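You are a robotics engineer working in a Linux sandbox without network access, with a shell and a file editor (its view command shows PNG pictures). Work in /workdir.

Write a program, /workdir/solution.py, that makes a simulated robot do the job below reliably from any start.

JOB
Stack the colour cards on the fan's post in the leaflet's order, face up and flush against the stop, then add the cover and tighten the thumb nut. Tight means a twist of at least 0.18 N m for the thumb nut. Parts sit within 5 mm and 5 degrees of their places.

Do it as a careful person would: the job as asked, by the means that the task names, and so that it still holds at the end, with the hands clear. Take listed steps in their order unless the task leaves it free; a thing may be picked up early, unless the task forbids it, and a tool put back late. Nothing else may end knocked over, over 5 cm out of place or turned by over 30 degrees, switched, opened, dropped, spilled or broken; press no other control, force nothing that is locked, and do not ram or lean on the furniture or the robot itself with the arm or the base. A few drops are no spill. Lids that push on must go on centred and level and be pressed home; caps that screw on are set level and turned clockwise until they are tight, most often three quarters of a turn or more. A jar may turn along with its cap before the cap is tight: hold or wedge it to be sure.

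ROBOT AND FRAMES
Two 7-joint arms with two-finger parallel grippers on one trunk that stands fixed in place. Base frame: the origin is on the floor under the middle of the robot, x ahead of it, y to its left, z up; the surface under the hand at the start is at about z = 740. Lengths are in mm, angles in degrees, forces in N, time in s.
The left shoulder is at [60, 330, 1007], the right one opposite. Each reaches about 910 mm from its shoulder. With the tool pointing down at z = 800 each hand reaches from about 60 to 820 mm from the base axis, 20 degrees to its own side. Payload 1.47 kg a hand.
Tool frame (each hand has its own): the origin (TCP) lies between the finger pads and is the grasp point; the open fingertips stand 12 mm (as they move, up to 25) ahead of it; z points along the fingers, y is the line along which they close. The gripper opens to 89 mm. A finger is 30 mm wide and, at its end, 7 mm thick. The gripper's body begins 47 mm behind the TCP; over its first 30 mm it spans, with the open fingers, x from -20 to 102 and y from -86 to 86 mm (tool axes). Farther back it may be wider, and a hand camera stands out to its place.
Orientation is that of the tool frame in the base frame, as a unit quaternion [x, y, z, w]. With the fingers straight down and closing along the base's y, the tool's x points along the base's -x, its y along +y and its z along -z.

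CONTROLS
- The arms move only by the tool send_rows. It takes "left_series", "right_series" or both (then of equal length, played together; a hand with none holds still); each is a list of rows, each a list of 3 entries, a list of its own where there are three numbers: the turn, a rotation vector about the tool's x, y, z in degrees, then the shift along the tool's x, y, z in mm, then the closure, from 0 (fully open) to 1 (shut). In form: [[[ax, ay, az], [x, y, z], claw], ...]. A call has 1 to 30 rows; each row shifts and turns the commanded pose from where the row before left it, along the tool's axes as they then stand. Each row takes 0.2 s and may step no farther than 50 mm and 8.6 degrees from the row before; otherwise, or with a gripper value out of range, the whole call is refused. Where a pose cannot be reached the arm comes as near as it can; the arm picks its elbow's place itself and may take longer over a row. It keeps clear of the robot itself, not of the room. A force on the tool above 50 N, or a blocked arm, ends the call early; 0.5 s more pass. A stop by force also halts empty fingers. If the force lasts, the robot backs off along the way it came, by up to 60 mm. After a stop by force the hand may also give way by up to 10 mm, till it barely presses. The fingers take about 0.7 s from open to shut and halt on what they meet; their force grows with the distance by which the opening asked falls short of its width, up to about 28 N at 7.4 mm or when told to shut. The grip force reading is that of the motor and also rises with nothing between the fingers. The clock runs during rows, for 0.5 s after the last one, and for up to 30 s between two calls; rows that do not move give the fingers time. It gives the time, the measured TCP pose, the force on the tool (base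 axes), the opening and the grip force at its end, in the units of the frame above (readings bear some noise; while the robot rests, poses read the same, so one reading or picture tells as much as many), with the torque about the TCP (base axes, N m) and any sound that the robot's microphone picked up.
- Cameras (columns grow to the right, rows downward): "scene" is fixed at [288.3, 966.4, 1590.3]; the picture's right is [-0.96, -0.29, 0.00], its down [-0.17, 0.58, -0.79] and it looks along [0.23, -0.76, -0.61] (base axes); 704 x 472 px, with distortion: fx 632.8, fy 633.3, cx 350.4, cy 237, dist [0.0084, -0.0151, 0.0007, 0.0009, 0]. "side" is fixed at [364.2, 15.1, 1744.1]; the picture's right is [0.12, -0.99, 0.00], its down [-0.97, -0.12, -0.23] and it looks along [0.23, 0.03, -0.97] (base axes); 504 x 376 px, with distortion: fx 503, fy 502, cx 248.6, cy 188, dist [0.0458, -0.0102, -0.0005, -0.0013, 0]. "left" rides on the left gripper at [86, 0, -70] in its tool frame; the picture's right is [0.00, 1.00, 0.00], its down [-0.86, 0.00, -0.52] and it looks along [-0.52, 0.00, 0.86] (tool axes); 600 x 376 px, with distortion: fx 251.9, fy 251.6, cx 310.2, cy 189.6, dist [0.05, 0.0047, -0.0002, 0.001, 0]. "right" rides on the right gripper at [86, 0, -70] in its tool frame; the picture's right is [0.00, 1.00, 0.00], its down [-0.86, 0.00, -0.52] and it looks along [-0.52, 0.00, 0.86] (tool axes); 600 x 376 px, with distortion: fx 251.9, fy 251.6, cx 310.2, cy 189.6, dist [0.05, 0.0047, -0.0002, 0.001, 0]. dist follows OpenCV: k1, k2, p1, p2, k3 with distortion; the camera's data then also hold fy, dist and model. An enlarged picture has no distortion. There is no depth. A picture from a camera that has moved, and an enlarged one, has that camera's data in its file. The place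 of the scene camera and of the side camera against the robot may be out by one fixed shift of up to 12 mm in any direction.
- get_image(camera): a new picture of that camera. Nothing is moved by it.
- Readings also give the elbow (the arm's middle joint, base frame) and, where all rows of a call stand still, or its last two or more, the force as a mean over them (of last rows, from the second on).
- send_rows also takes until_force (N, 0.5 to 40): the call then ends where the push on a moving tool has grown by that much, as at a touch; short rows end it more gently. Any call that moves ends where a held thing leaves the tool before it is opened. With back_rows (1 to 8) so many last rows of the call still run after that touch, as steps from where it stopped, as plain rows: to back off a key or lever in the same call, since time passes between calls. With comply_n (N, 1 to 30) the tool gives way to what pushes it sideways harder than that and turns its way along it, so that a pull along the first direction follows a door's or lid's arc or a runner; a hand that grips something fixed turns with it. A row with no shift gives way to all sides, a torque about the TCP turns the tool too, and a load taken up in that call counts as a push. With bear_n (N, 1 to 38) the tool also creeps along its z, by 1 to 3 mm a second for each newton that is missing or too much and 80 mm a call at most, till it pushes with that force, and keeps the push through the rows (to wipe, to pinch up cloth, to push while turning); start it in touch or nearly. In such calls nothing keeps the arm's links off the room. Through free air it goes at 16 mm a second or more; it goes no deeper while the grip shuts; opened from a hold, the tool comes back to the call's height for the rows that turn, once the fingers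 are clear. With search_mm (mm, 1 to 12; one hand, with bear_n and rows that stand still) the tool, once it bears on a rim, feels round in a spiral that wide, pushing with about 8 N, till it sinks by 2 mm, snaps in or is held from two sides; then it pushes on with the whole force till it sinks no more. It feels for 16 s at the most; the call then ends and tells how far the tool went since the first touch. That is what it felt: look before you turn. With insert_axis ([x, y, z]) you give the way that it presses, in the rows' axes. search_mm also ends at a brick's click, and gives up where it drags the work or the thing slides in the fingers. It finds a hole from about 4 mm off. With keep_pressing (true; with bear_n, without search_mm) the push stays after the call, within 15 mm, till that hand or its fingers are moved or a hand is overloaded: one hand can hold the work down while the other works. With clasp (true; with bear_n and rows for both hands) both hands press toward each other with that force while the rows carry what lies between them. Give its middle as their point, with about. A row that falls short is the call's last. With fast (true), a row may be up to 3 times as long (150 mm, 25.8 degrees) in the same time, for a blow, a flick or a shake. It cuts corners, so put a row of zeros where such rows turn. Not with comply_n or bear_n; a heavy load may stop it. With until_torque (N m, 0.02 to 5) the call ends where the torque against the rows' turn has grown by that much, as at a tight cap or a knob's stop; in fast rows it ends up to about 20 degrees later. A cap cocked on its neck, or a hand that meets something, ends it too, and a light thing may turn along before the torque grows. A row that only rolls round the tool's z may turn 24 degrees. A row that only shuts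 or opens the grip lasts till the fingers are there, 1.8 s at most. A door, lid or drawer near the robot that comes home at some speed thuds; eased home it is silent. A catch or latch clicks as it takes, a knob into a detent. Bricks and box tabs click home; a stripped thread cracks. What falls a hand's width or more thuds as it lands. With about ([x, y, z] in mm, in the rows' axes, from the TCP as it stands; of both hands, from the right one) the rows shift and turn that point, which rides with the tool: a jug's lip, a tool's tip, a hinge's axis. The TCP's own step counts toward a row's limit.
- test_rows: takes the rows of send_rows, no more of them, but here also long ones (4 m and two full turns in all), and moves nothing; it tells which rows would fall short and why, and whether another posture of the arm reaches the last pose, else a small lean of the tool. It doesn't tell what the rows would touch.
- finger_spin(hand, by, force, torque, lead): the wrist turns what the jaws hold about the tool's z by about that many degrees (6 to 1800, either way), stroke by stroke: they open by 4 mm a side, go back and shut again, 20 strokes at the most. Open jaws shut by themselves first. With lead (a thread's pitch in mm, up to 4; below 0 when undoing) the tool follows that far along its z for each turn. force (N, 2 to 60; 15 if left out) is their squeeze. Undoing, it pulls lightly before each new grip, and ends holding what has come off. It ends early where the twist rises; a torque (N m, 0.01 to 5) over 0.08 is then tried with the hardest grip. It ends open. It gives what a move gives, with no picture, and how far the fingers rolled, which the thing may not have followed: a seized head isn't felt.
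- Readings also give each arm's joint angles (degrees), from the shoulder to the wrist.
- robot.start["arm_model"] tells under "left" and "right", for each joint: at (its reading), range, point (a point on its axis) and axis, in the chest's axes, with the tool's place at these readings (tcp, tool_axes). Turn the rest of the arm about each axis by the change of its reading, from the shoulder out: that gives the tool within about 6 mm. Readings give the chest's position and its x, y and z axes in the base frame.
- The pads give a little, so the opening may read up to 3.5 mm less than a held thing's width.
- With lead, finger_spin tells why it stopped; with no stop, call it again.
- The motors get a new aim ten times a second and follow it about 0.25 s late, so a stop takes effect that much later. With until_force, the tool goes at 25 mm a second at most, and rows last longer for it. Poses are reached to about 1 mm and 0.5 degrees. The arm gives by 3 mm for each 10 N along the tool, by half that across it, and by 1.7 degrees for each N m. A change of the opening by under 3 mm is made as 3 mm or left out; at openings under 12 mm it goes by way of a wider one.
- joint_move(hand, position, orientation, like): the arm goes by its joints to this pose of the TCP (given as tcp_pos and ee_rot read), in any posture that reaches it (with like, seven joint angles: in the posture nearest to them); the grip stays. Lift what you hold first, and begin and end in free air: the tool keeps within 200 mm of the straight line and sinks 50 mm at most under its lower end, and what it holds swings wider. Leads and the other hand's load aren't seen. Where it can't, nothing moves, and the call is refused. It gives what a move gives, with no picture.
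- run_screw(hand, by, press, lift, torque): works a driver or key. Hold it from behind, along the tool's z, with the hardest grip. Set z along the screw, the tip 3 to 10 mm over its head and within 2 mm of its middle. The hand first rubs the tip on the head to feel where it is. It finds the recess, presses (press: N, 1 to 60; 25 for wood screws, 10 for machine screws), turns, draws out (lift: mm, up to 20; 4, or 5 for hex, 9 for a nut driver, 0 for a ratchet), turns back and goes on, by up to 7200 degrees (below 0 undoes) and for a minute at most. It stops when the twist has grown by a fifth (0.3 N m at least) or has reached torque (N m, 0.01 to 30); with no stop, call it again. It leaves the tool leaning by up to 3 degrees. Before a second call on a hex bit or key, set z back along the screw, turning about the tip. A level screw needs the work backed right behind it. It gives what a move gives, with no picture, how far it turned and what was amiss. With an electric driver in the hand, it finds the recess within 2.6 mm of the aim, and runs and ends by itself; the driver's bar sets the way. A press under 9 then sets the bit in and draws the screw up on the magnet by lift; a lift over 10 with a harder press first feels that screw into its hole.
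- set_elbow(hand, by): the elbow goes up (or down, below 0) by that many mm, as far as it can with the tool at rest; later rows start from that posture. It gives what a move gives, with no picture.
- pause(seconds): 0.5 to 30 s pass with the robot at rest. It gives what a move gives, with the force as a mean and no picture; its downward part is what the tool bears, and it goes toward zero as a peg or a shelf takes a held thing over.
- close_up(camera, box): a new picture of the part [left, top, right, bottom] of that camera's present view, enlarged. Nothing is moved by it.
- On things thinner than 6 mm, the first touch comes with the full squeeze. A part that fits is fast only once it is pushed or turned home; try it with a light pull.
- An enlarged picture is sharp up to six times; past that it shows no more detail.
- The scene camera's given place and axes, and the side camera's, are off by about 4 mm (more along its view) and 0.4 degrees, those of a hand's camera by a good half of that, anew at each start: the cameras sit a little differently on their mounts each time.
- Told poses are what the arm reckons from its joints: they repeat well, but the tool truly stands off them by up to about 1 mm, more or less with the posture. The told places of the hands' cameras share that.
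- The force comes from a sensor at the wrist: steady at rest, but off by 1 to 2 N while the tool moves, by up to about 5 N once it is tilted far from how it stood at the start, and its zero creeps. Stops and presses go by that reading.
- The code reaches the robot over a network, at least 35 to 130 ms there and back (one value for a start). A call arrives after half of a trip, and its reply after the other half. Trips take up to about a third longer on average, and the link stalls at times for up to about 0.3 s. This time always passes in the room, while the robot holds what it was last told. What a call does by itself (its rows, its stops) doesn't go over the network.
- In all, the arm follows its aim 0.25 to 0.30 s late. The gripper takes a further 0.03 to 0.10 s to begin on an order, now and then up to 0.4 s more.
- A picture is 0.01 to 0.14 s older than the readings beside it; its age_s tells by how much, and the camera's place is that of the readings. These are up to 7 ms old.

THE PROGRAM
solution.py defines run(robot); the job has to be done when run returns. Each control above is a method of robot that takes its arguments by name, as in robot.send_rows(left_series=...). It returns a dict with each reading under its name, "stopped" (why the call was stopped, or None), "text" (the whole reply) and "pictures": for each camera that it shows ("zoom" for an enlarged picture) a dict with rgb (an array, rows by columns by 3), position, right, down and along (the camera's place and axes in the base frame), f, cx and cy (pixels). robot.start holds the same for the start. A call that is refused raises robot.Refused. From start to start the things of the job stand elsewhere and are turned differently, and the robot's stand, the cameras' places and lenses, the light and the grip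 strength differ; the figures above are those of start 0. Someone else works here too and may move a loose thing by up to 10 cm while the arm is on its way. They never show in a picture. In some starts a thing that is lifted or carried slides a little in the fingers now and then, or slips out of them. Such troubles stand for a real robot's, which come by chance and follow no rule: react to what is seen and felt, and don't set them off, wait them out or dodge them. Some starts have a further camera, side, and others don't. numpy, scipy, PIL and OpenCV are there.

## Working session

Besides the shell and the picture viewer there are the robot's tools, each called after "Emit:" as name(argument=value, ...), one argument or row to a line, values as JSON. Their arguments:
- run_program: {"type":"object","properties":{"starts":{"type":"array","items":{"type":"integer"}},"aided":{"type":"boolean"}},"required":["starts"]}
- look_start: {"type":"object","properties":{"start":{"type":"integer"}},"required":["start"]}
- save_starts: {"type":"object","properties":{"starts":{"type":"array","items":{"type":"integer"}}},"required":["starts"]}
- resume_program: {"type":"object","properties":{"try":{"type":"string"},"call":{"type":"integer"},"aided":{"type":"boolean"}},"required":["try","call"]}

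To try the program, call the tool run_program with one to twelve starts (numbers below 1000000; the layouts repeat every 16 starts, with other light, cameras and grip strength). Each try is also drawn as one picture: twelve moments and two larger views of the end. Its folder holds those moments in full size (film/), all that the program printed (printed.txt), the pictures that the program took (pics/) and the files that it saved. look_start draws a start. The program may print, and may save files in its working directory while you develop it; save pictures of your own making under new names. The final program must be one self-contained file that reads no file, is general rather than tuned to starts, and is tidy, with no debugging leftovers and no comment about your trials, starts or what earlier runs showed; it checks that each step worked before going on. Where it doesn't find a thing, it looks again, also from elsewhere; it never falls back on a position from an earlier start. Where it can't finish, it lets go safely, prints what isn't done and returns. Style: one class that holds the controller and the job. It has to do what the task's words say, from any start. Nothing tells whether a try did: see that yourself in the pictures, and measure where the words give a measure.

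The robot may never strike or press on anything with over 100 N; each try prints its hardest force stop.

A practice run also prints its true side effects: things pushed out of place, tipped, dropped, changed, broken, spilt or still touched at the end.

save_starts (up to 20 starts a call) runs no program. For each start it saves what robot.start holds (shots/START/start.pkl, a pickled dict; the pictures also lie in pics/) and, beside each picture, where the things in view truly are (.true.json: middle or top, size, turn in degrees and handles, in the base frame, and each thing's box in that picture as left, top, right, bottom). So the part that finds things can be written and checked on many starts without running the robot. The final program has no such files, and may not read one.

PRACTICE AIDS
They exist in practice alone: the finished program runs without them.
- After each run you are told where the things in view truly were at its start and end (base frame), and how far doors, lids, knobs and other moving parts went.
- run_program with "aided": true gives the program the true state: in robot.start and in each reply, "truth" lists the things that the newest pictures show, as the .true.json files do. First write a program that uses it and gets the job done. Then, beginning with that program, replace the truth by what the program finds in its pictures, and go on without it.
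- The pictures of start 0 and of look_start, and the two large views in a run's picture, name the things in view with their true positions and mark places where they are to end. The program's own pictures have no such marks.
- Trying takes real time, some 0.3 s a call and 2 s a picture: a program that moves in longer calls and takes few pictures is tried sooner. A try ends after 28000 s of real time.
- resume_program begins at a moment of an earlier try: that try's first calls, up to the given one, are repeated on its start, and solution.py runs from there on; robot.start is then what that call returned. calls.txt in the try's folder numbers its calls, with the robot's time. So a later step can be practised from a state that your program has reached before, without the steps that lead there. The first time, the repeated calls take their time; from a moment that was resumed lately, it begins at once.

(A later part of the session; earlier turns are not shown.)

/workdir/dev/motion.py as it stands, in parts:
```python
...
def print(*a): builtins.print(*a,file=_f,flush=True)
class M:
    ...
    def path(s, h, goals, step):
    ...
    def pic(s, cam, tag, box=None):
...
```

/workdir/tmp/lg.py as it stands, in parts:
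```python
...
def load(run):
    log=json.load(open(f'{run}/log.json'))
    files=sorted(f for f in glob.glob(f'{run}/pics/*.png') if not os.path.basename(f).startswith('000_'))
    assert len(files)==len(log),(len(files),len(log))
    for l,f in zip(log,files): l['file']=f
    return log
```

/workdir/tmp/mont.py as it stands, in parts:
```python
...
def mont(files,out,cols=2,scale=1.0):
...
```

```bash
cd /workdir && cat dev/e5.py && cat tmp/lg.py tmp/mont.py && ls runs runs/011_start20 && ls runs/011_start20/pics | head -100
```

```text
def run(robot):
    m=M(robot)
    init={k:t for k,t in m.truth.items()}
    def changes(skip):
        for k,t in m.truth.items():
            if 'centre' not in t or 'yaw' not in t: continue
            o=init.setdefault(k,t)
            if np.linalg.norm(np.subtract(t['centre'],o['centre']))>2.5 or abs(wrap(t['yaw']-o['yaw']))>2:
                if skip not in k: print('   MOVED',m.log[-1]['tag'],m.state['time'],k,o['centre'],o['yaw'],'->',t['centre'],t['yaw'],t['tilt'])
                init[k]=t
    back=np.array(m.T('back')['centre'],float)
    park={'left':np.array([430,back[1]+380,960]),'right':np.array([430,back[1]-380,960])}
    m.home('left',park['left'],180); m.home('right',park['right'],180)
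    m.move('right',([back[0]-20,back[1],1030],tool(180))); m.pic('right','over')
    R=tool(180,-50)
    m.move('right',([back[0]+20,back[1],960],R)); m.pic('right','leaflet')
    m.move('right',([back[0]-60,back[1]-80,900],tool(180)))
    n=np.array(m.T('nut')['centre'],float)
    if m.T('nut')['tilt']:
        for y in (180,90):
            m.move('right',(n+[0,0,110],tool(y))); p=m.pic('right','nut'); m.pic('right','nut',m.box(p,n,60))
    for h,dy in (('right',-225),('left',225)):
        for y in ((180,90,0) if h=='right' else (180,270,0,90)):
            m.move(h,([back[0]-30,back[1]+dy,900],tool(y))); m.pic(h,'cal')
        m.move(h,(park[h],tool(90))); m.home(h,park[h],90)
    changes('xx')
    last=None
    for i,name in enumerate(['blue','teal','green','yellow','orange','red','pink','grey','cover']):
      for attempt in range(4):
        t=m.T(name); c=np.array(t['centre'],float); yaw=t['yaw']+180
        post=np.array(m.T('back')['centre'],float)+[0,60,0]; post[2]=807
        best=None
        for h in HANDS:
            for lean in (0,8,-8,15,22,30):
                for g in (8,-5,20,-18):
                    R=tool(yaw,lean); u=turn([0,0,yaw])[:,0]
                    tipz=c[2]-2-3.5+15*abs(np.sin(np.radians(lean)))*0.6
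                    p=c+u*g; p[2]=tipz; p=p-24.2*R[:,2]
                    R2=tool(90,lean); q=post-[0,60-g,0]; q[2]=830; q=q-24.2*R2[:,2]
                    sp=max(m.span(h,p+[0,0,60],R),m.span(h,q,R2))
                    cost=max(0,sp-638)*10+abs(lean)+abs(g-8)*0.3+sp*0.01+(100 if (c[1]-post[1]+60)*(1 if h=='left' else -1)<-100 else 0)
                    if best is None or cost<best[0]: best=(cost,h,lean,g,p,R,sp)
        _,h,lean,g,p,R,sp=best
        print(name,attempt,h,lean,g,'span %.0f'%sp,m.state['time'])
        if last and last!=h: m.move(last,(park[last],tool(90))); m.home(last,park[last],90)
        last=h
        m.jaws(h,54,False)
        hov=p.copy(); hov[2]=max(850,p[2]+60)
        m.move(h,(hov,R)); m.pic(h,'hover'); changes('xx')
        if np.linalg.norm(np.array(m.T(name)['centre'])-c)>2.5: continue
        m.move(h,(p+[0,0,16],R),step=25); m.pic(h,'near'); changes('xx')
        if np.linalg.norm(np.array(m.T(name)['centre'])-c)>2.5: m.move(h,(hov,R)); continue
        m.move(h,(p,R),step=5,until_force=5)
        op=m.jaws(h,30); p=m.pose(h)[0]
        st=m.move(h,(hov,R),step=25); m.pic(h,'lift'); changes(name)
        def inhand():
            t=m.T(name); P,RR=m.pose(h); return np.round(RR.T@(np.array(t['centre'])-P),1),t['yaw'],t['tilt'],m.state[h+'_opening']
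        print('   grip',op,'expected',np.round(R.T@(c-p),1),'lift',*inhand())
        if m.state[h+'_opening']<35: m.pic('scene','lost'); print('   LOST',m.T(name)); continue
        R2=tool(92,lean); off=R2@(R.T@(c+u*60-p))
        q=post+[0,-32,22]-off
        st=m.move(h,([q[0],q[1],max(q[2],hov[2])],R2),(q,R2)); pic=m.pic(h,'post'); changes(name)
        print('   post',*inhand())
        if m.state[h+'_opening']<35: m.pic('scene','lost'); print('   LOST',m.T(name)); continue
        m.pic(h,'post',m.box(pic,post,50))
        ih=inhand()[0]
        if np.linalg.norm(ih-R.T@(c-p))>2.0: 
            print('   SLID'); t=m.T(name); off=np.array(t['centre'])+turn([0,0,t['yaw']+180])[:,0]*60-m.pose(h)[0]
        post=np.array(m.T('back')['centre'],float)+[0,60,0]; post[2]=807
        m.move(h,(post+[0,0,14]-off,R2),step=20)
        m.settle(h,post+[0,0,5]-off,R2)
        st=m.move(h,(post+[0,0,-6]-off,R2),step=2,until_force=3)
        if st: m.pic(h,'hit'); print('   HIT',*inhand())
        z=763+4*i+5-807
        if z<-6: m.move(h,(post+[0,0,z]-off,R2),step=5,until_force=4)
        R3=tool(90,lean); off=R3@R2.T@off
        m.move(h,(post+[0,0,z]-off,R3),(post+[0,0,z-6]-off,R3),step=1,until_force=3)
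        m.pic(h,'down'); print('   down',*inhand())
        m.jaws(h,50)
        q=m.aim[h][0].copy(); q[2]=855
        m.move(h,(q,R3)); m.pic(h,'placed'); changes(name); print('   placed',m.T(name)['centre'],m.T(name)['yaw'],m.T(name)['tilt'])
        break
    for attempt in range(3):
        t=m.T('nut'); c=np.array(t['centre'],float)
        if t['tilt']: break
        h=min(HANDS,key=lambda h:m.span(h,post+[0,0,50],tool(90)))
        if last!=h: m.move(last,(park[last],tool(90))); m.home(last,park[last],90)
        last=h
        R=tool(180); m.jaws(h,46,False)
        m.move(h,(c+[0,0,100],R)); m.pic(h,'nuthover'); changes('xx')
        if np.linalg.norm(np.array(m.T('nut')['centre'])-c)>2.5: continue
        m.move(h,(c+[0,0,45],R)); p=m.pic(h,'nutnear'); m.pic(h,'nutnear',m.box(p,c,60)); changes('xx')
        if np.linalg.norm(np.array(m.T('nut')['centre'])-c)>2.5: m.move(h,(c+[0,0,100],R)); continue
        m.move(h,(c+[0,0,21],R),step=10); m.jaws(h,15)
        m.move(h,(c+[0,0,100],R)); m.pic(h,'nutlift'); print('   nut lift',np.array(m.T('nut')['centre'])-m.pose(h)[0],m.T('nut')['tilt'],m.state[h+'_opening'])
        m.move(h,(post+[0,0,52],R)); p=m.pic(h,'nutpost');  m.pic(h,'nutpost',m.box(p,post+[0,0,20],80)); print('   nut post',np.array(m.T('nut')['centre'])-m.pose(h)[0],m.T('nut')['tilt'],m.state[h+'_opening'])
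        if m.state[h+'_opening']>20: break
        m.pic('scene','lost'); print('   LOST',m.T('nut'))
import json,glob,os,numpy as np
def load(run):
    log=json.load(open(f'{run}/log.json'))
    files=sorted(f for f in glob.glob(f'{run}/pics/*.png') if not os.path.basename(f).startswith('000_'))
    assert len(files)==len(log),(len(files),len(log))
    for l,f in zip(log,files): l['file']=f
    return log
import cv2,numpy as np,sys
def mont(files,out,cols=2,scale=1.0):
    ims=[cv2.imread(f) for f in files]
    ims=[cv2.resize(i,None,fx=scale,fy=scale,interpolation=cv2.INTER_CUBIC if scale>1 else cv2.INTER_AREA) for i in ims]
    H=max(i.shape[0] for i in ims);W=max(i.shape[1] for i in ims)
    rows=(len(ims)+cols-1)//cols
    M=np.zeros((H*rows,W*cols,3),np.uint8)
    for k,(i,f) in enumerate(zip(ims,files)):
        i=i.copy();cv2.putText(i,'/'.join(f.split('/')[-3:]).replace('pics/',''),(3,14),0,0.45,(0,255,255),1)
        M[k//cols*H:k//cols*H+i.shape[0],k%cols*W:k%cols*W+i.shape[1]]=i
    cv2.imwrite(out,M)
if __name__=='__main__':
    mont(sys.argv[4:],sys.argv[1],int(sys.argv[2]),float(sys.argv[3]))
runs:
002_start1
003_start0
004_start0
005_start0
006_start0
007_start0
008_start0
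009_start14
009_start2
009_start3
009_start5
010_start14
011_start16
011_start17
011_start20
011_start22
011_start23
011_start24
011_start25
011_start26
011_start27
011_start28
011_start29
011_start31

runs/011_start20:
calls.txt
film
film.png
log.json
out.txt
pics
printed.txt
solution.py
000_left.json
000_left.png
000_right.json
000_right.png
000_scene.json
000_scene.png
000_side.json
000_side.png
006_right.json
006_right.png
009_right.json
009_right.png
012_right.json
012_right.png
016_right.json
016_right.png
018_right.json
018_right.png
023_left.json
023_left.png
027_left.json
027_left.png
029_left.json
029_left.png
032_left.json
032_left.png
037_right.json
037_right.png
039_right.json
039_right.png
044_right.json
044_right.png
046_right.json
046_right.png
047_zoom.json
047_zoom.png
054_right.json
054_right.png
058_right.json
058_right.png
063_left.json
063_left.png
065_left.json
065_left.png
070_left.json
070_left.png
073_left.json
073_left.png
074_zoom.json
074_zoom.png
082_left.json
082_left.png
086_left.json
086_left.png
089_left.json
089_left.png
094_right.json
094_right.png
096_right.json
096_right.png
101_right.json
101_right.png
103_right.json
103_right.png
104_zoom.json
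104_zoom.png
112_right.json
112_right.png
115_right.json
115_right.png
120_left.json
120_left.png
122_left.json
122_left.png
126_left.json
126_left.png
129_left.json
129_left.png
130_zoom.json
130_zoom.png
135_left.json
135_left.png
138_left.json
138_left.png
142_left.json
142_left.png
144_left.json
144_left.png
146_left.json
146_left.png
150_left.json
150_left.png
153_left.json
153_left.png
154_zoom.json
154_zoom.png
161_left.json
161_left.png
164_left.json
164_left.png
```

```bash
cd /workdir && cat > tmp/m1.py <<'E'
import sys; sys.path.insert(0,'tmp')
from lg import load; from mont import mont
L=load('runs/011_start20')
print([(i,l['tag'],l['cam']) for i,l in enumerate(L)][:24])
mont([L[i]['file'] for i in (0,1,2,3,9,10,11,12)],'tmp/a.png',2,1.0)
E
python tmp/m1.py
```

```text
[(0, 'over', 'right'), (1, 'leaflet', 'right'), (2, 'cal', 'right'), (3, 'cal', 'right'), (4, 'cal', 'right'), (5, 'cal', 'left'), (6, 'cal', 'left'), (7, 'cal', 'left'), (8, 'cal', 'left'), (9, 'hover', 'right'), (10, 'near', 'right'), (11, 'lift', 'right'), (12, 'post', 'right'), (13, 'post', 'right'), (14, 'down', 'right'), (15, 'placed', 'right'), (16, 'hover', 'left'), (17, 'near', 'left'), (18, 'lift', 'left'), (19, 'post', 'left'), (20, 'post', 'left'), (21, 'hit', 'left'), (22, 'down', 'left'), (23, 'placed', 'left')]
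```

View /workdir/tmp/a.png

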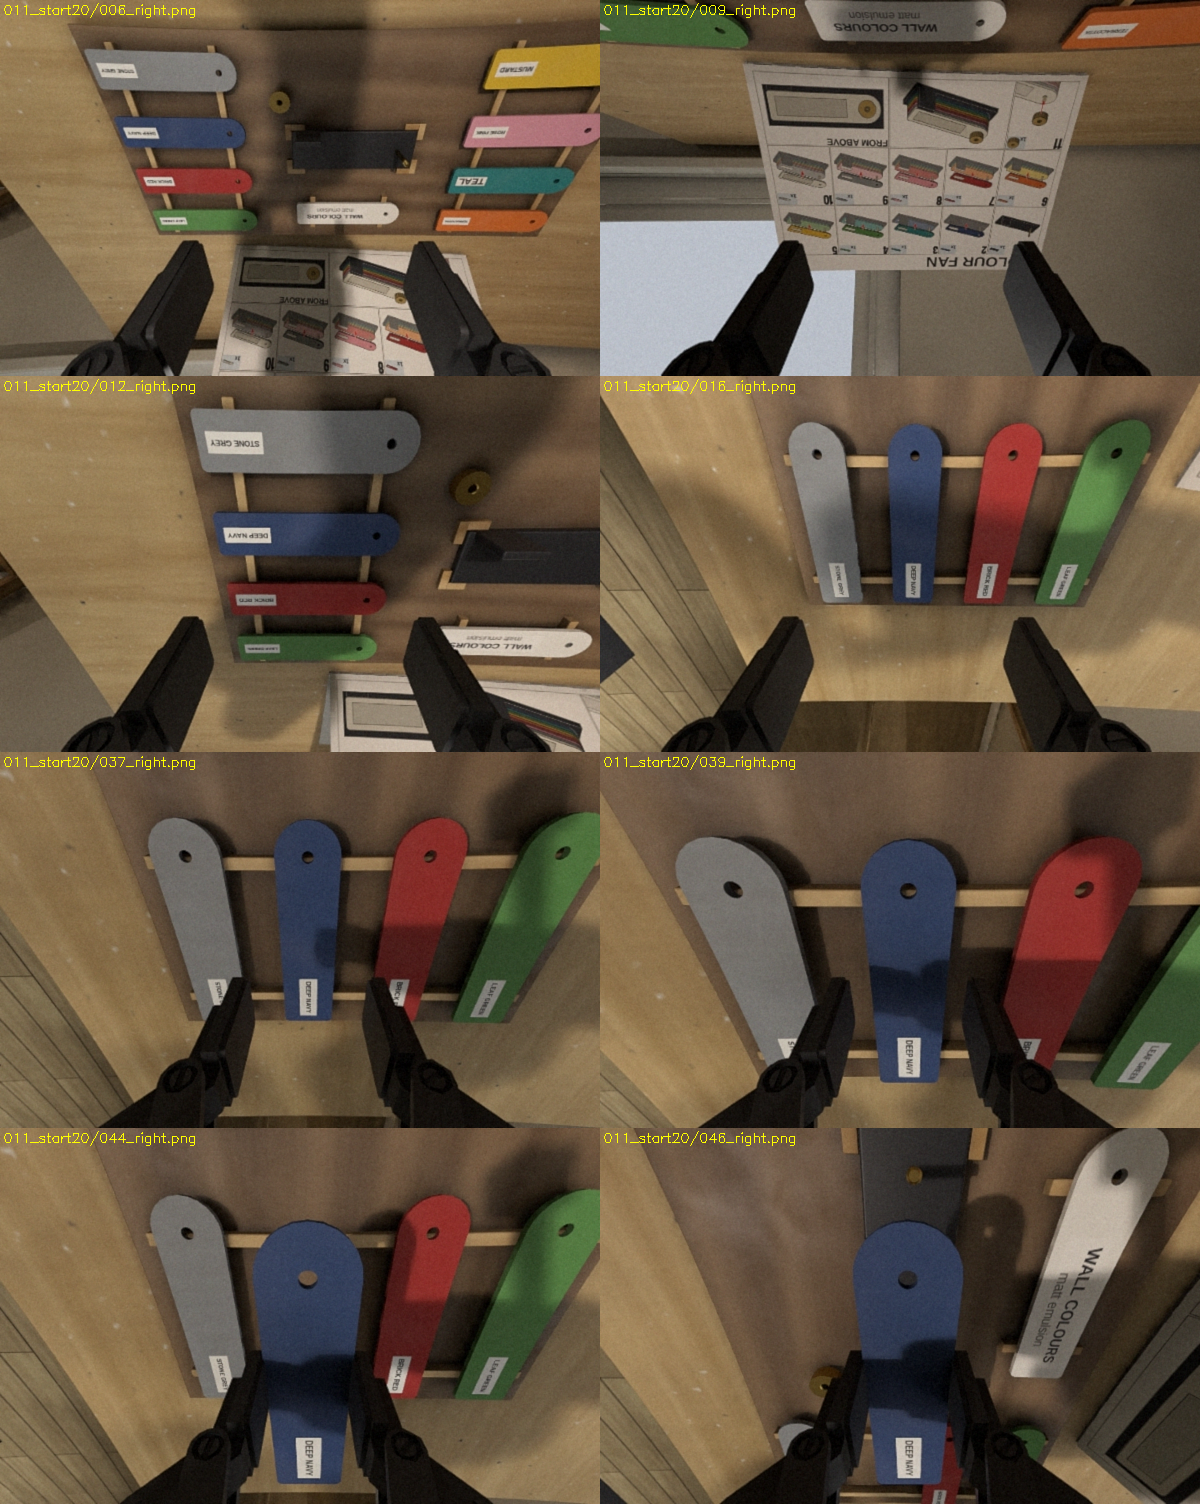

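View /workdir/runs/011_start20/pics/000_scene.png

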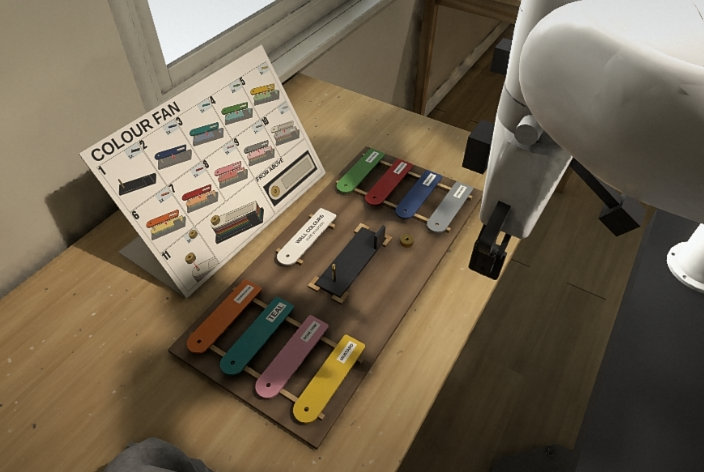

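```bash
cd /workdir && grep -h MOVED runs/011_*/out.txt runs/009_*/out.txt | head -20; for s in 17 22 24 26 29 31; do echo == $s; grep -B3 SLID runs/011_start$s/out.txt | grep -v '^--' | grep -E 'grip|post' | cut -c1-170 | head -6; done; echo; grep -E '^[a-z]|placed|HIT|down|far' runs/011_start20/out.txt | cut -c1-150 | sed -n 14,40p
```

```text
== 17
   grip 40.0 expected [-8.6 -0.2 18.4] lift [-8.8  0.6 18.1] -90.0 0 40.0
   post [-8.7 -0.1 23.5] -88.0 2 40.0
   grip 40.0 expected [-8.3 -0.9 19.2] lift [-8.3  1.1 24. ] -90.0 3 40.0
   post [-9.1 -0.4 24.4] -88.0 3 40.0
== 22
   grip 40.0 expected [-8.1  0.2 18.6] lift [-8.2  0.4 18.4] -90.0 0 40.0
   post [-8.1  0.6 20.7] -88.0 1 40.0
== 24
   grip 40.0 expected [-8.3  0.3 18.8] lift [-8.6  0.2 22.8] -90.0 2 40.0
   post [-7.6  0.5 22.2] -88.0 2 40.0
   grip 40.0 expected [-6.   0.2 19.3] lift [-5.1  0.1 18. ] -90.0 0 40.0
   post [-6.9 -1.5 20.2] -88.0 0 40.0
== 26
   grip 40.0 expected [-7.8  0.1 18.9] lift [-7.4 -0.1 24.5] -90.0 3 40.0
   post [-7.3 -0.1 24.8] -88.0 3 40.0
== 29
   grip 40.0 expected [-8.  -0.1 19. ] lift [-8.   0.1 19.3] -90.0 0 40.0
   post [-8.4 -0.4 21.6] -88.0 1 40.0
== 31
   grip 39.9 expected [-8.3  0.7 20.9] lift [-8.5  0.2 20.6] -90.0 1 39.9
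   post [-7.6 -0.2 24.3] -88.0 1 39.9

   134.6 right [631.2  27.9 792.4] far 3.6 op 40.0 F [0.2, 0.2, 1.5] stopped in row 29 (right hand): the force on the tool changed by as much as was a
   down [-7.8 -0.2 18.4] -90.0 0 40.0
   placed [632.0, 20.0, 771.0] -90.0 0
yellow 0 left 0 8 span 578 136.6
   155.7 left [633.2  28.2 825.7] far 6.1 op 40.0 F [-0.2, 0.3, -0.2] stopped in row 5 (left hand): the force on the tool changed by as much as was as
   HIT [-8.1  0.5 18.7] -88.0 0 40.0
   157.2 left [632.9  27.8 817. ] far 18.4 op 40.0 F [-1.0, 0.1, 0.6] stopped in row 4 (left hand): the force on the tool changed by as much as was as
   158.7 left [632.8  27.8 816.8] far 24.3 op 40.0 F [-0.6, 0.0, 0.2] stopped in row 5 (left hand): the force on the tool changed by as much as was as
   down [-8.  -0.1 18.7] -88.0 1 40.0
   placed [634.0, 21.0, 775.0] -86.0 0
orange 0 left 0 8 span 622 160.6
   175.3 left [633.   28.1 817.6] far 14.9 op 40.0 F [-0.2, 0.1, -0.3] stopped in row 3 (left hand): the force on the tool changed by as much as was a
   180.4 left [631.1  28.5 800.4] far 3.7 op 40.0 F [-0.5, 0.4, 0.9] stopped in row 22 (left hand): the force on the tool changed by as much as was as
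   down [-8.4 -0.1 18.4] -90.0 0 40.0
   placed [634.0, 21.0, 779.0] -88.0 0
red 0 right 0 8 span 605 182.5
   201.3 right [633.3  28.6 825.9] far 6.3 op 40.0 F [-0.9, -0.4, 0.7] stopped in row 5 (right hand): the force on the tool changed by as much as was 
   HIT [-7.7  0.4 18.9] -88.0 0 40.0
   202.4 right [633.2  28.7 825.6] far 19.0 op 40.0 F [-0.8, -0.1, 0.0] stopped in row 2 (right hand): the force on the tool changed by as much as was
   203.5 right [633.   28.7 825.9] far 25.3 op 40.0 F [-0.6, -0.3, 0.5] stopped in row 3 (right hand): the force on the tool changed by as much as was
   down [-7.6 -0.2 18.9] -88.0 0 40.0
   placed [633.0, 21.0, 783.0] -88.0 0
pink 0 left 0 8 span 577 206.2
   231.8 left [631.   28.1 808.2] far 4.0 op 40.0 F [-0.2, 0.5, 1.5] stopped in row 8 (left hand): the force on the tool changed by as much as was ask
   down [-7.1  0.  18.2] -90.0 0 40.0
   placed [631.0, 21.0, 787.0] -90.0 0
grey 0 right 0 8 span 606 233.9grep: runs/009_*/out.txt: No such file or directory
```

```bash
cd /workdir && cat runs/011_start20/pics/046_right.json; echo; cat runs/011_start20/pics/047_zoom.json; echo; python -c "
import pickle
s=pickle.load(open('shots/3/start.pkl','rb')); print(s.keys()); p=s['pictures']['left']; print({k:(v if k!='rgb' else v.shape) for k,v in p.items()})"; python -c "
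import json
l=json.load(open('runs/011_start20/log.json'))
for t in l[0]['truth']: print(t)" | cut -c1-330
```

```text
{"position": [627.1, 81.9, 917.5], "right": [0.9993, 0.0385, 0.0031], "down": [0.0315, -0.8567, 0.5148], "along": [0.0224, -0.5143, -0.8573], "f": 251.9, "cx": 310.2, "cy": 189.6, "fy": 251.6, "dist": [0.05, 0.0047, -0.0002, 0.001, 0], "model": "radial", "age_s": 0.084}
{"position": [627.1, 81.9, 917.5], "right": [0.9993, 0.0383, 0.0029], "down": [0.0314, -0.8567, 0.5149], "along": [0.0222, -0.5144, -0.8573], "f": 1531.4, "cx": 265.6, "cy": 1056.5, "age_s": 0.11}
dict_keys(['stopped', 'text', 'time', 'left_tcp_pos', 'left_ee_rot', 'left_contact_force', 'left_moment', 'left_opening', 'left_grip_force', 'left_joint angles', 'left_elbow', 'right_tcp_pos', 'right_ee_rot', 'right_contact_force', 'right_moment', 'right_opening', 'right_grip_force', 'right_joint angles', 'right_elbow', 'chest position', 'chest axes', 'pictures', 'arm_model'])
{'position': array([ 346.6,  165.1, 1102.7]), 'right': array([-6.e-04,  1.e+00,  8.e-04]), 'down': array([8.559e-01, 1.000e-04, 5.172e-01]), 'along': array([ 0.5172,  0.0011, -0.8559]), 'f': 251.9, 'cx': 310.2, 'cy': 189.6, 'fy': 251.6, 'dist': array([ 0.05  ,  0.0047, -0.0002,  0.001 ,  0.    ]), 'model': 'radial', 'age_s': 0.094, 'rgb': (376, 600, 3)}
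{'name': 'blue colour card', 'centre': [604.0, -205.0, 763.0], 'size': [160.0, 40.0, 4.0], 'yaw': -90.0, 'tilt': 0, 'foot_top_z': [761.0, 765.0]}
{'name': 'teal colour card', 'centre': [676.0, 245.0, 763.0], 'size': [160.0, 40.0, 4.0], 'yaw': -90.0, 'tilt': 0, 'foot_top_z': [761.0, 765.0]}
{'name': 'green colour card', 'centre': [748.0, -205.0, 763.0], 'size': [160.0, 40.0, 4.0], 'yaw': -90.0, 'tilt': 0, 'foot_top_z': [761.0, 765.0]}
{'name': 'yellow colour card', 'centre': [532.0, 245.0, 763.0], 'size': [160.0, 40.0, 4.0], 'yaw': -90.0, 'tilt': 0, 'foot_top_z': [761.0, 765.0]}
{'name': 'orange colour card', 'centre': [748.0, 245.0, 763.0], 'size': [160.0, 40.0, 4.0], 'yaw': -90.0, 'tilt': 0, 'foot_top_z': [761.0, 765.0]}
{'name': 'red colour card', 'centre': [676.0, -205.0, 763.0], 'size': [160.0, 40.0, 4.0], 'yaw': -90.0, 'tilt': 0, 'foot_top_z': [761.0, 765.0]}
{'name': 'pink colour card', 'centre': [604.0, 245.0, 763.0], 'size': [160.0, 40.0, 4.0], 'yaw': -90.0, 'tilt': 0, 'foot_top_z': [761.0, 765.0]}
{'name': 'grey colour card', 'centre': [532.0, -205.0, 763.0], 'size': [160.0, 40.0, 4.0], 'yaw': -90.0, 'tilt': 0, 'foot_top_z': [761.0, 765.0]}
{'name': 'fan cover', 'centre': [735.0, 20.0, 763.0], 'size': [160.0, 40.0, 4.0], 'yaw': -90.0, 'tilt': 0, 'foot_top_z': [761.0, 765.0]}
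{'name': 'thumb nut', 'centre': [564.0, -77.0, 759.0], 'size': [26.0, 26.0, 14.0], 'yaw': 54.0, 'tilt': 0, 'foot_top_z': [752.0, 766.0]}
{'name': 'fan back', 'centre': [630.0, 20.0, 779.0], 'size': [168.0, 56.0, 55.0], 'yaw': -90.0, 'tilt': 0, 'foot_top_z': [752.0, 807.0]}
{'name': 'colour fan board', 'centre': [640.0, 20.0, 750.0], 'size': [640.0, 300.0, 21.0], 'yaw': -90.0, 'tilt': 0, 'foot_top_z': [740.0, 761.0]}
{'name': 'grey t-shirt', 'centre': [602.0, 548.0, 781.0], 'corners': [[480.0, 593.0, 745.0], [521.0, 474.0, 794.0], [722.0, 477.0, 755.0], [667.0, 677.0, 741.0]], 'top_z': 861.0, 'own_corners': [[734.0, 547.0, 743.0], [587.0, 524.0, 742.0], [699.0, 653.0, 741.0], [687.0, 482.0, 741.0]], 'lies_open': 0.13, 'neck': [473.0, 573.0, 
{'name': 'leaflet', 'centre': [927.0, 30.0, 873.0], 'size': [420.0, 193.0, 265.0], 'yaw': -93.0, 'tilt': 0, 'foot_top_z': [740.0, 1005.0]}
```

```bash
cd /workdir && cat > tmp/m1.py <<'E'
import sys,glob; sys.path.insert(0,'tmp')
from lg import load; from mont import mont
fs=[]
for s,idx in ((20,(0,4,5,8)),(26,(1,4,5,8)),(29,(2,4,6,7))):
    L=[l for l in load(f'runs/011_start{s}') if l['tag']=='post' and l['zoom']]
    fs+=[L[i]['file'] for i in idx]
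mont(fs,'tmp/a.png',4,0.62)
E
python tmp/m1.py
```

```text
(no output)
```

View /workdir/tmp/a.png

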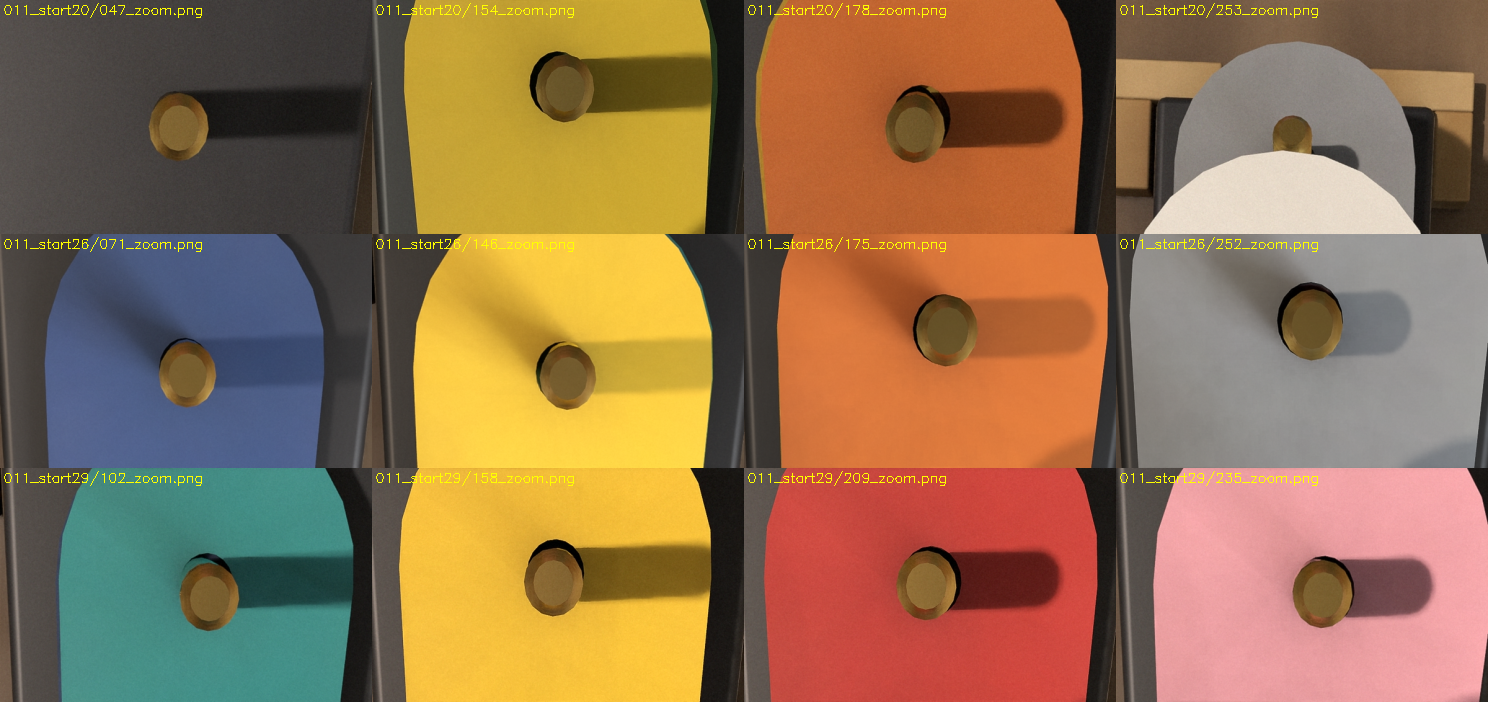

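```bash
mkdir -p /workdir/src && cd /workdir
cat > src/a_geom.py <<'E'
import itertools

import cv2
import numpy as np
from scipy.optimize import linear_sum_assignment
from scipy.spatial.transform import Rotation

UP = np.array([0.0, 0.0, 1.0])


# Geometry. A pose is a 4 x 4 matrix; lengths are in mm and angles in degrees.

def frame(shift=(0, 0, 0), turn=(0, 0, 0)):
    pose = np.eye(4)
    pose[:3, :3] = Rotation.from_rotvec(np.array(turn, float), degrees=True).as_matrix()
    pose[:3, 3] = shift
    return pose


def turn_of(pose):
    return Rotation.from_matrix(pose[:3, :3]).as_rotvec(degrees=True)


def inverse(pose):
    return np.linalg.inv(pose)


def apply(pose, points):
    return np.asarray(points, float) @ pose[:3, :3].T + pose[:3, 3]


def wrap(angle):
    return (angle + 180.0) % 360.0 - 180.0


def heading(pose):
    return np.degrees(np.arctan2(pose[1, 0], pose[0, 0]))


def tilt(pose):
    return np.degrees(np.arccos(np.clip(pose[2, 2], -1.0, 1.0)))


def level(pose):
    return frame(pose[:3, 3], UP * heading(pose))


def raised(pose, by):
    return frame(UP * by) @ pose


def tool(position, yaw, lean=0.0):
    """A hand pointing down, its x along yaw; a positive lean points the fingers that way too."""
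    return frame(position, UP * yaw) @ frame(turn=(0, -lean, 0)) @ frame(turn=(180, 0, 0))


def project(picture, points):
    """The pixels at which base-frame points appear; far outside for points behind the camera."""
    axes = np.array([picture["right"], picture["down"], picture["along"]])
    seen = (np.asarray(points, float) - picture["position"]) @ axes.T
    depth = np.maximum(seen[..., 2], 1e-3)
    x, y = seen[..., 0] / depth, seen[..., 1] / depth
    k1, k2, p1, p2, k3 = picture.get("dist", np.zeros(5))
    x, y = np.clip(x, -4, 4), np.clip(y, -4, 4)
    r2 = np.minimum(x * x + y * y, 2.5)
    gain = 1 + r2 * (k1 + r2 * (k2 + r2 * k3))
    u = x * gain + 2 * p1 * x * y + p2 * (r2 + 2 * x * x)
    v = y * gain + 2 * p2 * x * y + p1 * (r2 + 2 * y * y)
    return np.stack([picture["cx"] + picture["f"] * u,
                     picture["cy"] + picture.get("fy", picture["f"]) * v], -1)


def in_view(picture, pixels, margin=2):
    rows, columns = picture["rgb"].shape[:2]
    return ((pixels >= margin) & (pixels <= [columns - 1 - margin, rows - 1 - margin])).all(-1)


def sample(picture, pixels):
    """The slightly smoothed colours at a table of pixels."""
    if "smooth" not in picture:
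        picture["smooth"] = cv2.GaussianBlur(picture["rgb"].astype(np.float32), (0, 0), 0.6)
    return cv2.remap(picture["smooth"], pixels.astype(np.float32), None, cv2.INTER_LINEAR,
                     borderMode=cv2.BORDER_REPLICATE)


def grid(xs, ys, z=0.0):
    x, y = np.meshgrid(xs, ys)
    return np.stack([x, y, np.full(x.shape, z)], -1)

E
cat > src/b_shapes.py <<'E'

# The things' shapes. Each function takes the camera's place in the thing's own frame and gives
# the edges that show from there, as rows of point, direction and the number of the feature.

def line(start, end, feature=0, step=4.0):
    start, end = np.array(start, float), np.array(end, float)
    length = np.linalg.norm(end - start)
    count = max(2, round(length / step))
    points = start + np.outer((np.arange(count) + 0.5) / count, end - start)
    return np.c_[points, np.tile((end - start) / length, (count, 1)), np.full(count, feature)]


def arc(radius, z, count, feature=0, start=0.0, end=360.0):
    angle = np.radians(start + (end - start) * (np.arange(count) + 0.5) / count)
    cos, sin, way = np.cos(angle), np.sin(angle), np.sign(end - start)
    return np.c_[radius * cos, radius * sin, np.full(count, z), -way * sin, way * cos,
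                 np.zeros(count), np.full(count, feature)]


def polygon(corners, z, feature=0, step=4.0):
    ends = zip(corners, corners[1:] + corners[:1])
    return np.vstack([line((*a, z), (*b, z), feature, step) for a, b in ends])


def facing(edges, eye):
    """Which walls under these edges face the camera; the material lies left of an edge."""
    return np.einsum("ij,ij->i", np.cross(edges[:, 3:6], UP), eye - edges[:, :3]) > 0


def silhouette(rim, depth, eye):
    """The outline of a slab whose upper edge is rim."""
    edges = rim.copy()
    edges[facing(rim, eye) == (eye[2] > rim[:, 2]), 2] -= depth
    return edges


CARD_RIM = np.vstack([
    line((-136, -20, 2), (0, -20, 2)), line((0, 20, 2), (-136, 20, 2)),
    arc(19.9, 2, 24, 1, -90, 90), line((-140, 16, 2), (-140, -16, 2), 2, 3.0),
    arc(3.45, 2, 20, 3, 360, 0)])
PLATE_RIM = polygon([(-144, -28), (24, -28), (24, 28), (-144, 28)], 0)


def card_edges(eye):
    """A card; the origin is the middle of its hole and x points to its round end."""
    edges = silhouette(CARD_RIM, 4.0, eye)
    if np.hypot(eye[0], eye[1]) > abs(eye[2]):
        edges[edges[:, 6] == 3, 2] = 2.0
    return edges


def plate_edges(eye):
    return PLATE_RIM

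E
cat > src/c_vision.py <<'E'

# Finding shapes in pictures.

def contrast(change, colour):
    """A colour change relative to the colour, counting hue above brightness to discount shadows."""
    relative = change / (colour + 20.0)
    return relative - 0.6 * relative.mean(-1, keepdims=True)


def trace(picture, edges, pose, reach):
    """Seeks the picture's edge within reach (mm) across each edge of a shape."""
    points = apply(pose, edges[:, :3])
    pixels = project(picture, points)
    along = project(picture, apply(pose, edges[:, :3] + 0.2 * edges[:, 3:6])) - pixels
    along /= np.linalg.norm(along, axis=1, keepdims=True) + 1e-9
    across = along[:, ::-1] * [1, -1]
    scale = picture["f"] / np.maximum((points - picture["position"]) @ picture["along"], 1.0)
    unit = max(0.5, np.median(scale) / 12)
    half = max(3, round(min(reach * np.median(scale) / unit, 40)))
    offsets = np.arange(-half - 4, half + 5) * unit
    lines = pixels[:, None] + offsets[:, None] * across[:, None]
    profile = sum(sample(picture, lines + 2 * unit * k * along[:, None]) for k in (-1, 0, 1)) / 3
    change = profile[:, 4:] - profile[:, :-4]
    strength = np.linalg.norm(contrast(change, (profile[:, 4:] + profile[:, :-4]) / 2), axis=-1)
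    size = np.linalg.norm(change, axis=-1)
    peak = (size[:, 2:-2] >= size[:, 1:-3]) & (size[:, 2:-2] >= size[:, 3:-1])
    nearness = np.exp(-(np.arange(-half, half + 1) / half) ** 2)
    best = np.argmax(peak * np.minimum(strength[:, 2:-2], 0.35) * nearness, 1) + 2
    row = np.arange(len(edges))
    before, at, after = (size[row, best + k] for k in (-1, 0, 1))
    fine = np.clip(0.5 * (after - before) / np.maximum(2 * at - before - after, 1e-6), -1, 1)
    found = pixels + ((best + fine - half - 2) * unit)[:, None] * across
    weight = np.clip(strength[row, best] / 0.04 - 0.5, 0, 1) * peak[row, best - 2]
    seen = in_view(picture, pixels, 4)
    noise = np.hypot(0.5, 0.1 * scale)
    return {"points": edges[seen, :3], "feature": edges[seen, 6], "found": found[seen],
            "across": across[seen] / noise[seen, None], "weight": weight[seen],
            "slack": (reach * scale / noise)[seen]}


def misfit(pictures, traces, pose):
    return np.concatenate([
        np.einsum("ij,ij->i", project(p, apply(pose, t["points"])) - t["found"], t["across"])
        for p, t in zip(pictures, traces)])


def fit(pictures, shape, guess, spread, reaches):
    """Lays a shape on the pictures' edges. spread is the guess's doubt along and about its axes.

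    Gives the pose, the share of each feature that lies on an edge and the share in view."""
    change, spread = np.zeros(6), np.array(spread, float)

    def moved(by):
        return guess @ frame(by[:3], by[3:])

    for reach in reaches:
        pose = moved(change)
        shapes = [shape(apply(inverse(pose), p["position"])) for p in pictures]
        traces = [trace(p, edges, pose, reach) for p, edges in zip(pictures, shapes)]
        weight, slack, feature = (np.concatenate([t[key] for t in traces])
                                  for key in ("weight", "slack", "feature"))
        error = misfit(pictures, traces, pose)
        slopes = np.stack([(misfit(pictures, traces, moved(change + step)) - error) / 0.01
                           for step in np.eye(6) * 0.01], 1)
        step = np.zeros(6)
        for share in (0.6, 0.4, 0.25, 0.15, 0.15):
            trust = weight / (1 + ((error + slopes @ step) / np.maximum(share * slack, 1)) ** 2) ** 2
            normal = 0.2 * (slopes.T * trust)
            step = np.linalg.solve(normal @ slopes + np.diag(spread ** -2.0),
                                   -normal @ error - change / spread ** 2)
        change = change + step
    hit = weight * (np.abs(error + slopes @ step) < 1.5)
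    numbers = np.unique(np.concatenate([edges[:, 6] for edges in shapes]))
    support = np.array([hit[feature == k].sum() / max(4, (feature == k).sum()) for k in numbers])
    return moved(change), support, len(hit) / sum(map(len, shapes))


def plan_view(picture, plane, xs, ys):
    """The picture as it lies on a plane, and where on it the camera sees."""
    pixels = project(picture, apply(plane, grid(xs, ys)))
    return sample(picture, pixels), in_view(picture, pixels)


def edge_field(colours, seen):
    """Edge directions as complex numbers of twice the angle, of length 1 at a clear edge."""
    colours = cv2.GaussianBlur(colours, (0, 0), 0.6)
    dx, dy = (contrast(cv2.Sobel(colours, cv2.CV_32F, *order) / 4, colours)
              for order in ((1, 0), (0, 1)))
    field = ((dx + 1j * dy) ** 2).sum(-1)
    inner = cv2.erode(seen.astype(np.uint8), np.ones((5, 5), np.uint8))
    return inner * field / (np.abs(field) + 0.06 ** 2)


def match(picture, plane, xs, ys, rim, angles, count):
    """The poses on a plane at which a flat shape best lies on edges, as (score, pose)."""
    field = edge_field(*plan_view(picture, plane, xs, ys))
    parts = [cv2.GaussianBlur(part.astype(np.float32), (0, 0), 0.8)
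             for part in (field.real, field.imag)]
    step = xs[1] - xs[0]
    middle = (rim[:, :3].max(0) + rim[:, :3].min(0)) / 2
    half = int(np.linalg.norm(rim[:, :3] - middle, axis=1).max() / step) + 2
    scores = []
    for angle in angles:
        turned = frame(turn=UP * angle)
        cells = np.round(apply(turned, rim[:, :3] - middle)[:, :2] / step).astype(int) + half
        twice = -(apply(turned, rim[:, 3:6]) @ [1, 1j, 0]) ** 2 / len(rim)
        score = 0
        for part, values in zip(parts, (twice.real, twice.imag)):
            kernel = np.zeros((2 * half + 1, 2 * half + 1), np.float32)
            np.add.at(kernel, (cells[:, 1], cells[:, 0]), values)
            score = score + cv2.filter2D(part, -1, kernel, borderType=cv2.BORDER_CONSTANT)
        scores.append(score)
    best, which = np.max(scores, 0), np.argmax(scores, 0)
    found = []
    for _ in range(count):
        row, column = np.unravel_index(best.argmax(), best.shape)
        pose = frame((xs[column], ys[row], 0), UP * angles[which[row, column]])
        found.append((best[row, column], plane @ pose @ frame(-middle)))
        cv2.circle(best, (int(column), int(row)), int(24 / step), -1.0, -1)
    return found

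E
cat > tmp/vl.py <<'E'
import sys,glob,json,pickle,time; sys.path.insert(0,'/workdir/tmp')
import numpy as np, cv2
from lg import load
from mont import mont
np.set_printoptions(precision=2,suppress=True,linewidth=170)
for f in sorted(glob.glob('/workdir/src/[a-e]*.py')): exec(compile(open(f).read(),f,'exec'))
def lp(f):
    d=json.load(open(f[:-4]+'.json')); d={k:(np.array(v,float) if isinstance(v,list) else v) for k,v in d.items()}
    d['rgb']=cv2.imread(f)[...,::-1].copy(); d['file']=f; return d
def tpose(t):
    return frame(t['centre'],UP*(t['yaw']+180))@frame((60,0,0))
def T(l,n):
    r=[t for t in l['truth'] if n in t['name'] and 'shirt' not in t['name']]
    return r[0] if r else None
def draw(pic,items,scale=1):
    im=cv2.resize(pic['rgb'][...,::-1],None,fx=scale,fy=scale,interpolation=cv2.INTER_CUBIC)
    for shape,pose,col in items:
        e=shape(apply(inverse(pose),pic['position']))
        for u,v in (project(pic,apply(pose,e[:,:3]))+0.5)*scale-0.5:
            if 0<=u<im.shape[1]-1 and 0<=v<im.shape[0]-1: cv2.circle(im,(int(round(u)),int(round(v))),1,col,-1)
    return im
def tile(ims,out,cols):
    H=max(i.shape[0] for i in ims);W=max(i.shape[1] for i in ims); rows=(len(ims)+cols-1)//cols
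    M=np.zeros((H*rows,W*cols,3),np.uint8)
    for k,i in enumerate(ims): M[k//cols*H:k//cols*H+i.shape[0],k%cols*W:k%cols*W+i.shape[1]]=i
    cv2.imwrite(out,M)
RUNS=sorted(glob.glob('/workdir/runs/011_*'))
NAMES=['blue','teal','green','yellow','orange','red','pink','grey','cover']
E
cat > tmp/t1.py <<'E'
from vl import *
for run in RUNS:
    L=load(run); l=L[0]; p=lp(l['file'])
    t0=time.time()
    c=match(p,frame((0,0,765)),np.arange(280,900,2.),np.arange(-480,520,2.),CARD_RIM,np.arange(0,360,4),14)
    t1=time.time()
    out=[]
    for s,g in c:
        P,sup,vis=fit([p],card_edges,g,(6,6,8,3,3,4),(6,4,2,1))
        best=min(((np.linalg.norm(tpose(t)[:3,3]-P[:3,3]),t) for t in l['truth'] if 'card' in t['name'] or 'cover' in t['name']),key=lambda a:a[0])
        out.append('%.2f/%.2f,%.2f,%.2f,%.2f/%.0f'%(s,*sup,best[0]))
    print(run[-7:],'%.1f %.1f'%(t1-t0,time.time()-t1),' '.join(out))
E
python tmp/t1.py 2>&1 | head -8
```

```text
start16 1.0 0.1 0.82/0.91,0.96,1.00,0.70/4 0.79/0.93,0.92,1.00,0.85/5 0.77/0.99,1.00,1.00,0.75/3 0.76/0.96,0.79,1.00,0.60/9 0.74/1.00,1.00,1.00,1.00/7 0.74/0.97,1.00,0.64,0.30/4 0.74/0.91,0.96,1.00,0.75/4 0.71/0.99,1.00,1.00,0.75/4 0.56/1.00,0.29,0.00,0.70/128 0.46/0.81,0.38,0.01,0.00/26 0.44/0.97,0.00,0.36,0.35/82 0.43/0.82,0.63,0.04,0.00/93 0.43/0.84,0.01,0.47,0.35/24 0.43/0.43,0.88,0.12,0.18/91
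start17 0.9 0.1 0.82/0.96,1.00,1.00,0.70/4 0.80/0.96,1.00,1.00,0.70/6 0.79/0.93,1.00,1.00,0.95/4 0.77/0.91,1.00,0.82,0.80/6 0.77/1.00,1.00,1.00,1.00/3 0.75/0.99,1.00,1.00,0.65/2 0.73/0.99,1.00,0.73,0.60/5 0.65/1.00,0.88,1.00,0.70/6 0.65/1.00,1.00,1.00,0.65/3 0.51/0.93,0.42,0.73,0.00/131 0.49/0.90,0.29,0.37,0.02/177 0.49/0.59,0.67,0.11,0.22/112 0.47/0.86,0.29,0.01,0.00/20 0.46/0.59,0.18,0.07,0.30/148
start20 0.9 0.1 0.82/0.97,0.92,1.00,1.00/3 0.78/0.94,0.92,1.00,1.00/4 0.78/0.96,1.00,1.00,0.75/7 0.77/0.97,1.00,1.00,0.75/2 0.74/0.91,1.00,1.00,0.55/5 0.73/0.91,0.96,1.00,0.70/6 0.73/1.00,1.00,1.00,1.00/2 0.60/0.99,1.00,1.00,0.80/3 0.51/0.99,0.56,0.53,0.05/142 0.51/1.00,0.33,0.00,0.64/128 0.46/0.82,0.56,0.27,0.03/81 0.46/0.88,0.34,0.14,0.03/25 0.46/0.86,0.38,0.00,0.08/62 0.43/0.57,0.14,1.00,0.29/106
start22 0.9 0.1 0.81/0.94,1.00,1.00,0.60/3 0.79/1.00,1.00,1.00,1.00/1 0.78/0.96,1.00,1.00,0.85/3 0.77/0.96,0.96,1.00,0.55/4 0.75/1.00,1.00,1.00,0.65/2 0.72/0.96,0.88,1.00,0.80/2 0.71/0.97,1.00,1.00,0.60/3 0.71/0.99,1.00,1.00,0.75/5 0.67/1.00,1.00,1.00,0.65/3 0.47/0.45,0.62,0.21,0.57/125 0.47/0.82,0.43,0.07,0.01/24 0.46/0.44,0.67,0.55,0.79/125 0.46/0.97,0.08,0.27,0.60/144 0.45/0.62,0.17,0.25,0.08/203
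start23 0.9 0.1 0.82/0.99,0.96,1.00,0.85/2 0.77/0.99,1.00,1.00,0.85/5 0.77/0.94,1.00,1.00,0.95/5 0.77/0.91,0.88,1.00,0.80/2 0.75/1.00,1.00,1.00,0.53/3 0.74/0.90,0.96,0.73,0.35/4 0.74/1.00,1.00,1.00,0.75/8 0.72/0.97,1.00,0.27,0.60/4 0.58/0.98,0.33,0.00,0.67/130 0.47/0.86,0.33,0.06,0.03/26 0.45/0.99,0.02,0.27,0.25/144 0.44/0.89,0.34,0.13,0.00/24 0.43/0.87,0.34,0.00,0.00/27 0.43/0.06,0.15,1.00,0.36/108
start24 0.9 0.1 0.81/0.97,0.96,1.00,0.80/4 0.79/1.00,1.00,1.00,0.75/3 0.78/0.94,1.00,1.00,0.85/5 0.77/0.94,0.96,1.00,0.95/4 0.75/0.94,1.00,1.00,0.60/5 0.73/0.93,1.00,1.00,0.90/4 0.72/1.00,1.00,1.00,1.00/3 0.60/1.00,1.00,1.00,0.90/4 0.50/1.00,0.38,0.00,0.66/127 0.47/0.86,0.38,0.00,0.00/25 0.45/0.91,0.46,0.00,0.02/24 0.45/0.87,0.13,0.00,0.01/68 0.43/0.82,0.30,0.12,0.00/25 0.43/0.45,0.88,0.03,0.28/92
start25 0.9 0.1 0.82/1.00,0.96,1.00,1.00/7 0.79/0.96,0.96,1.00,0.90/5 0.78/0.99,1.00,1.00,0.90/4 0.77/0.94,1.00,1.00,0.80/6 0.75/0.94,1.00,1.00,0.80/6 0.73/1.00,1.00,1.00,0.80/3 0.72/0.96,0.96,1.00,0.65/3 0.68/1.00,1.00,1.00,1.00/6 0.53/1.00,0.21,0.00,0.80/125 0.50/0.91,0.27,0.79,0.00/150 0.50/0.81,0.65,0.27,0.34/142 0.47/0.85,0.46,0.73,0.10/129 0.46/0.88,0.38,0.11,0.00/20 0.45/0.99,0.01,0.36,0.36/86
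start26 0.9 0.1 0.81/0.97,1.00,1.00,0.65/4 0.79/0.97,1.00,1.00,0.80/4 0.78/1.00,1.00,1.00,0.75/5 0.78/0.99,1.00,1.00,1.00/2 0.76/0.96,1.00,1.00,0.75/5 0.72/0.97,1.00,1.00,0.65/7 0.72/0.99,1.00,1.00,0.60/1 0.68/0.99,1.00,1.00,0.70/5 0.66/1.00,1.00,1.00,0.70/3 0.48/0.50,0.50,0.08,0.52/117 0.48/0.91,0.38,0.82,0.00/155 0.47/0.50,0.12,0.16,0.38/144 0.47/0.84,0.29,0.00,0.00/22 0.46/0.86,0.23,0.00,0.00/25
```

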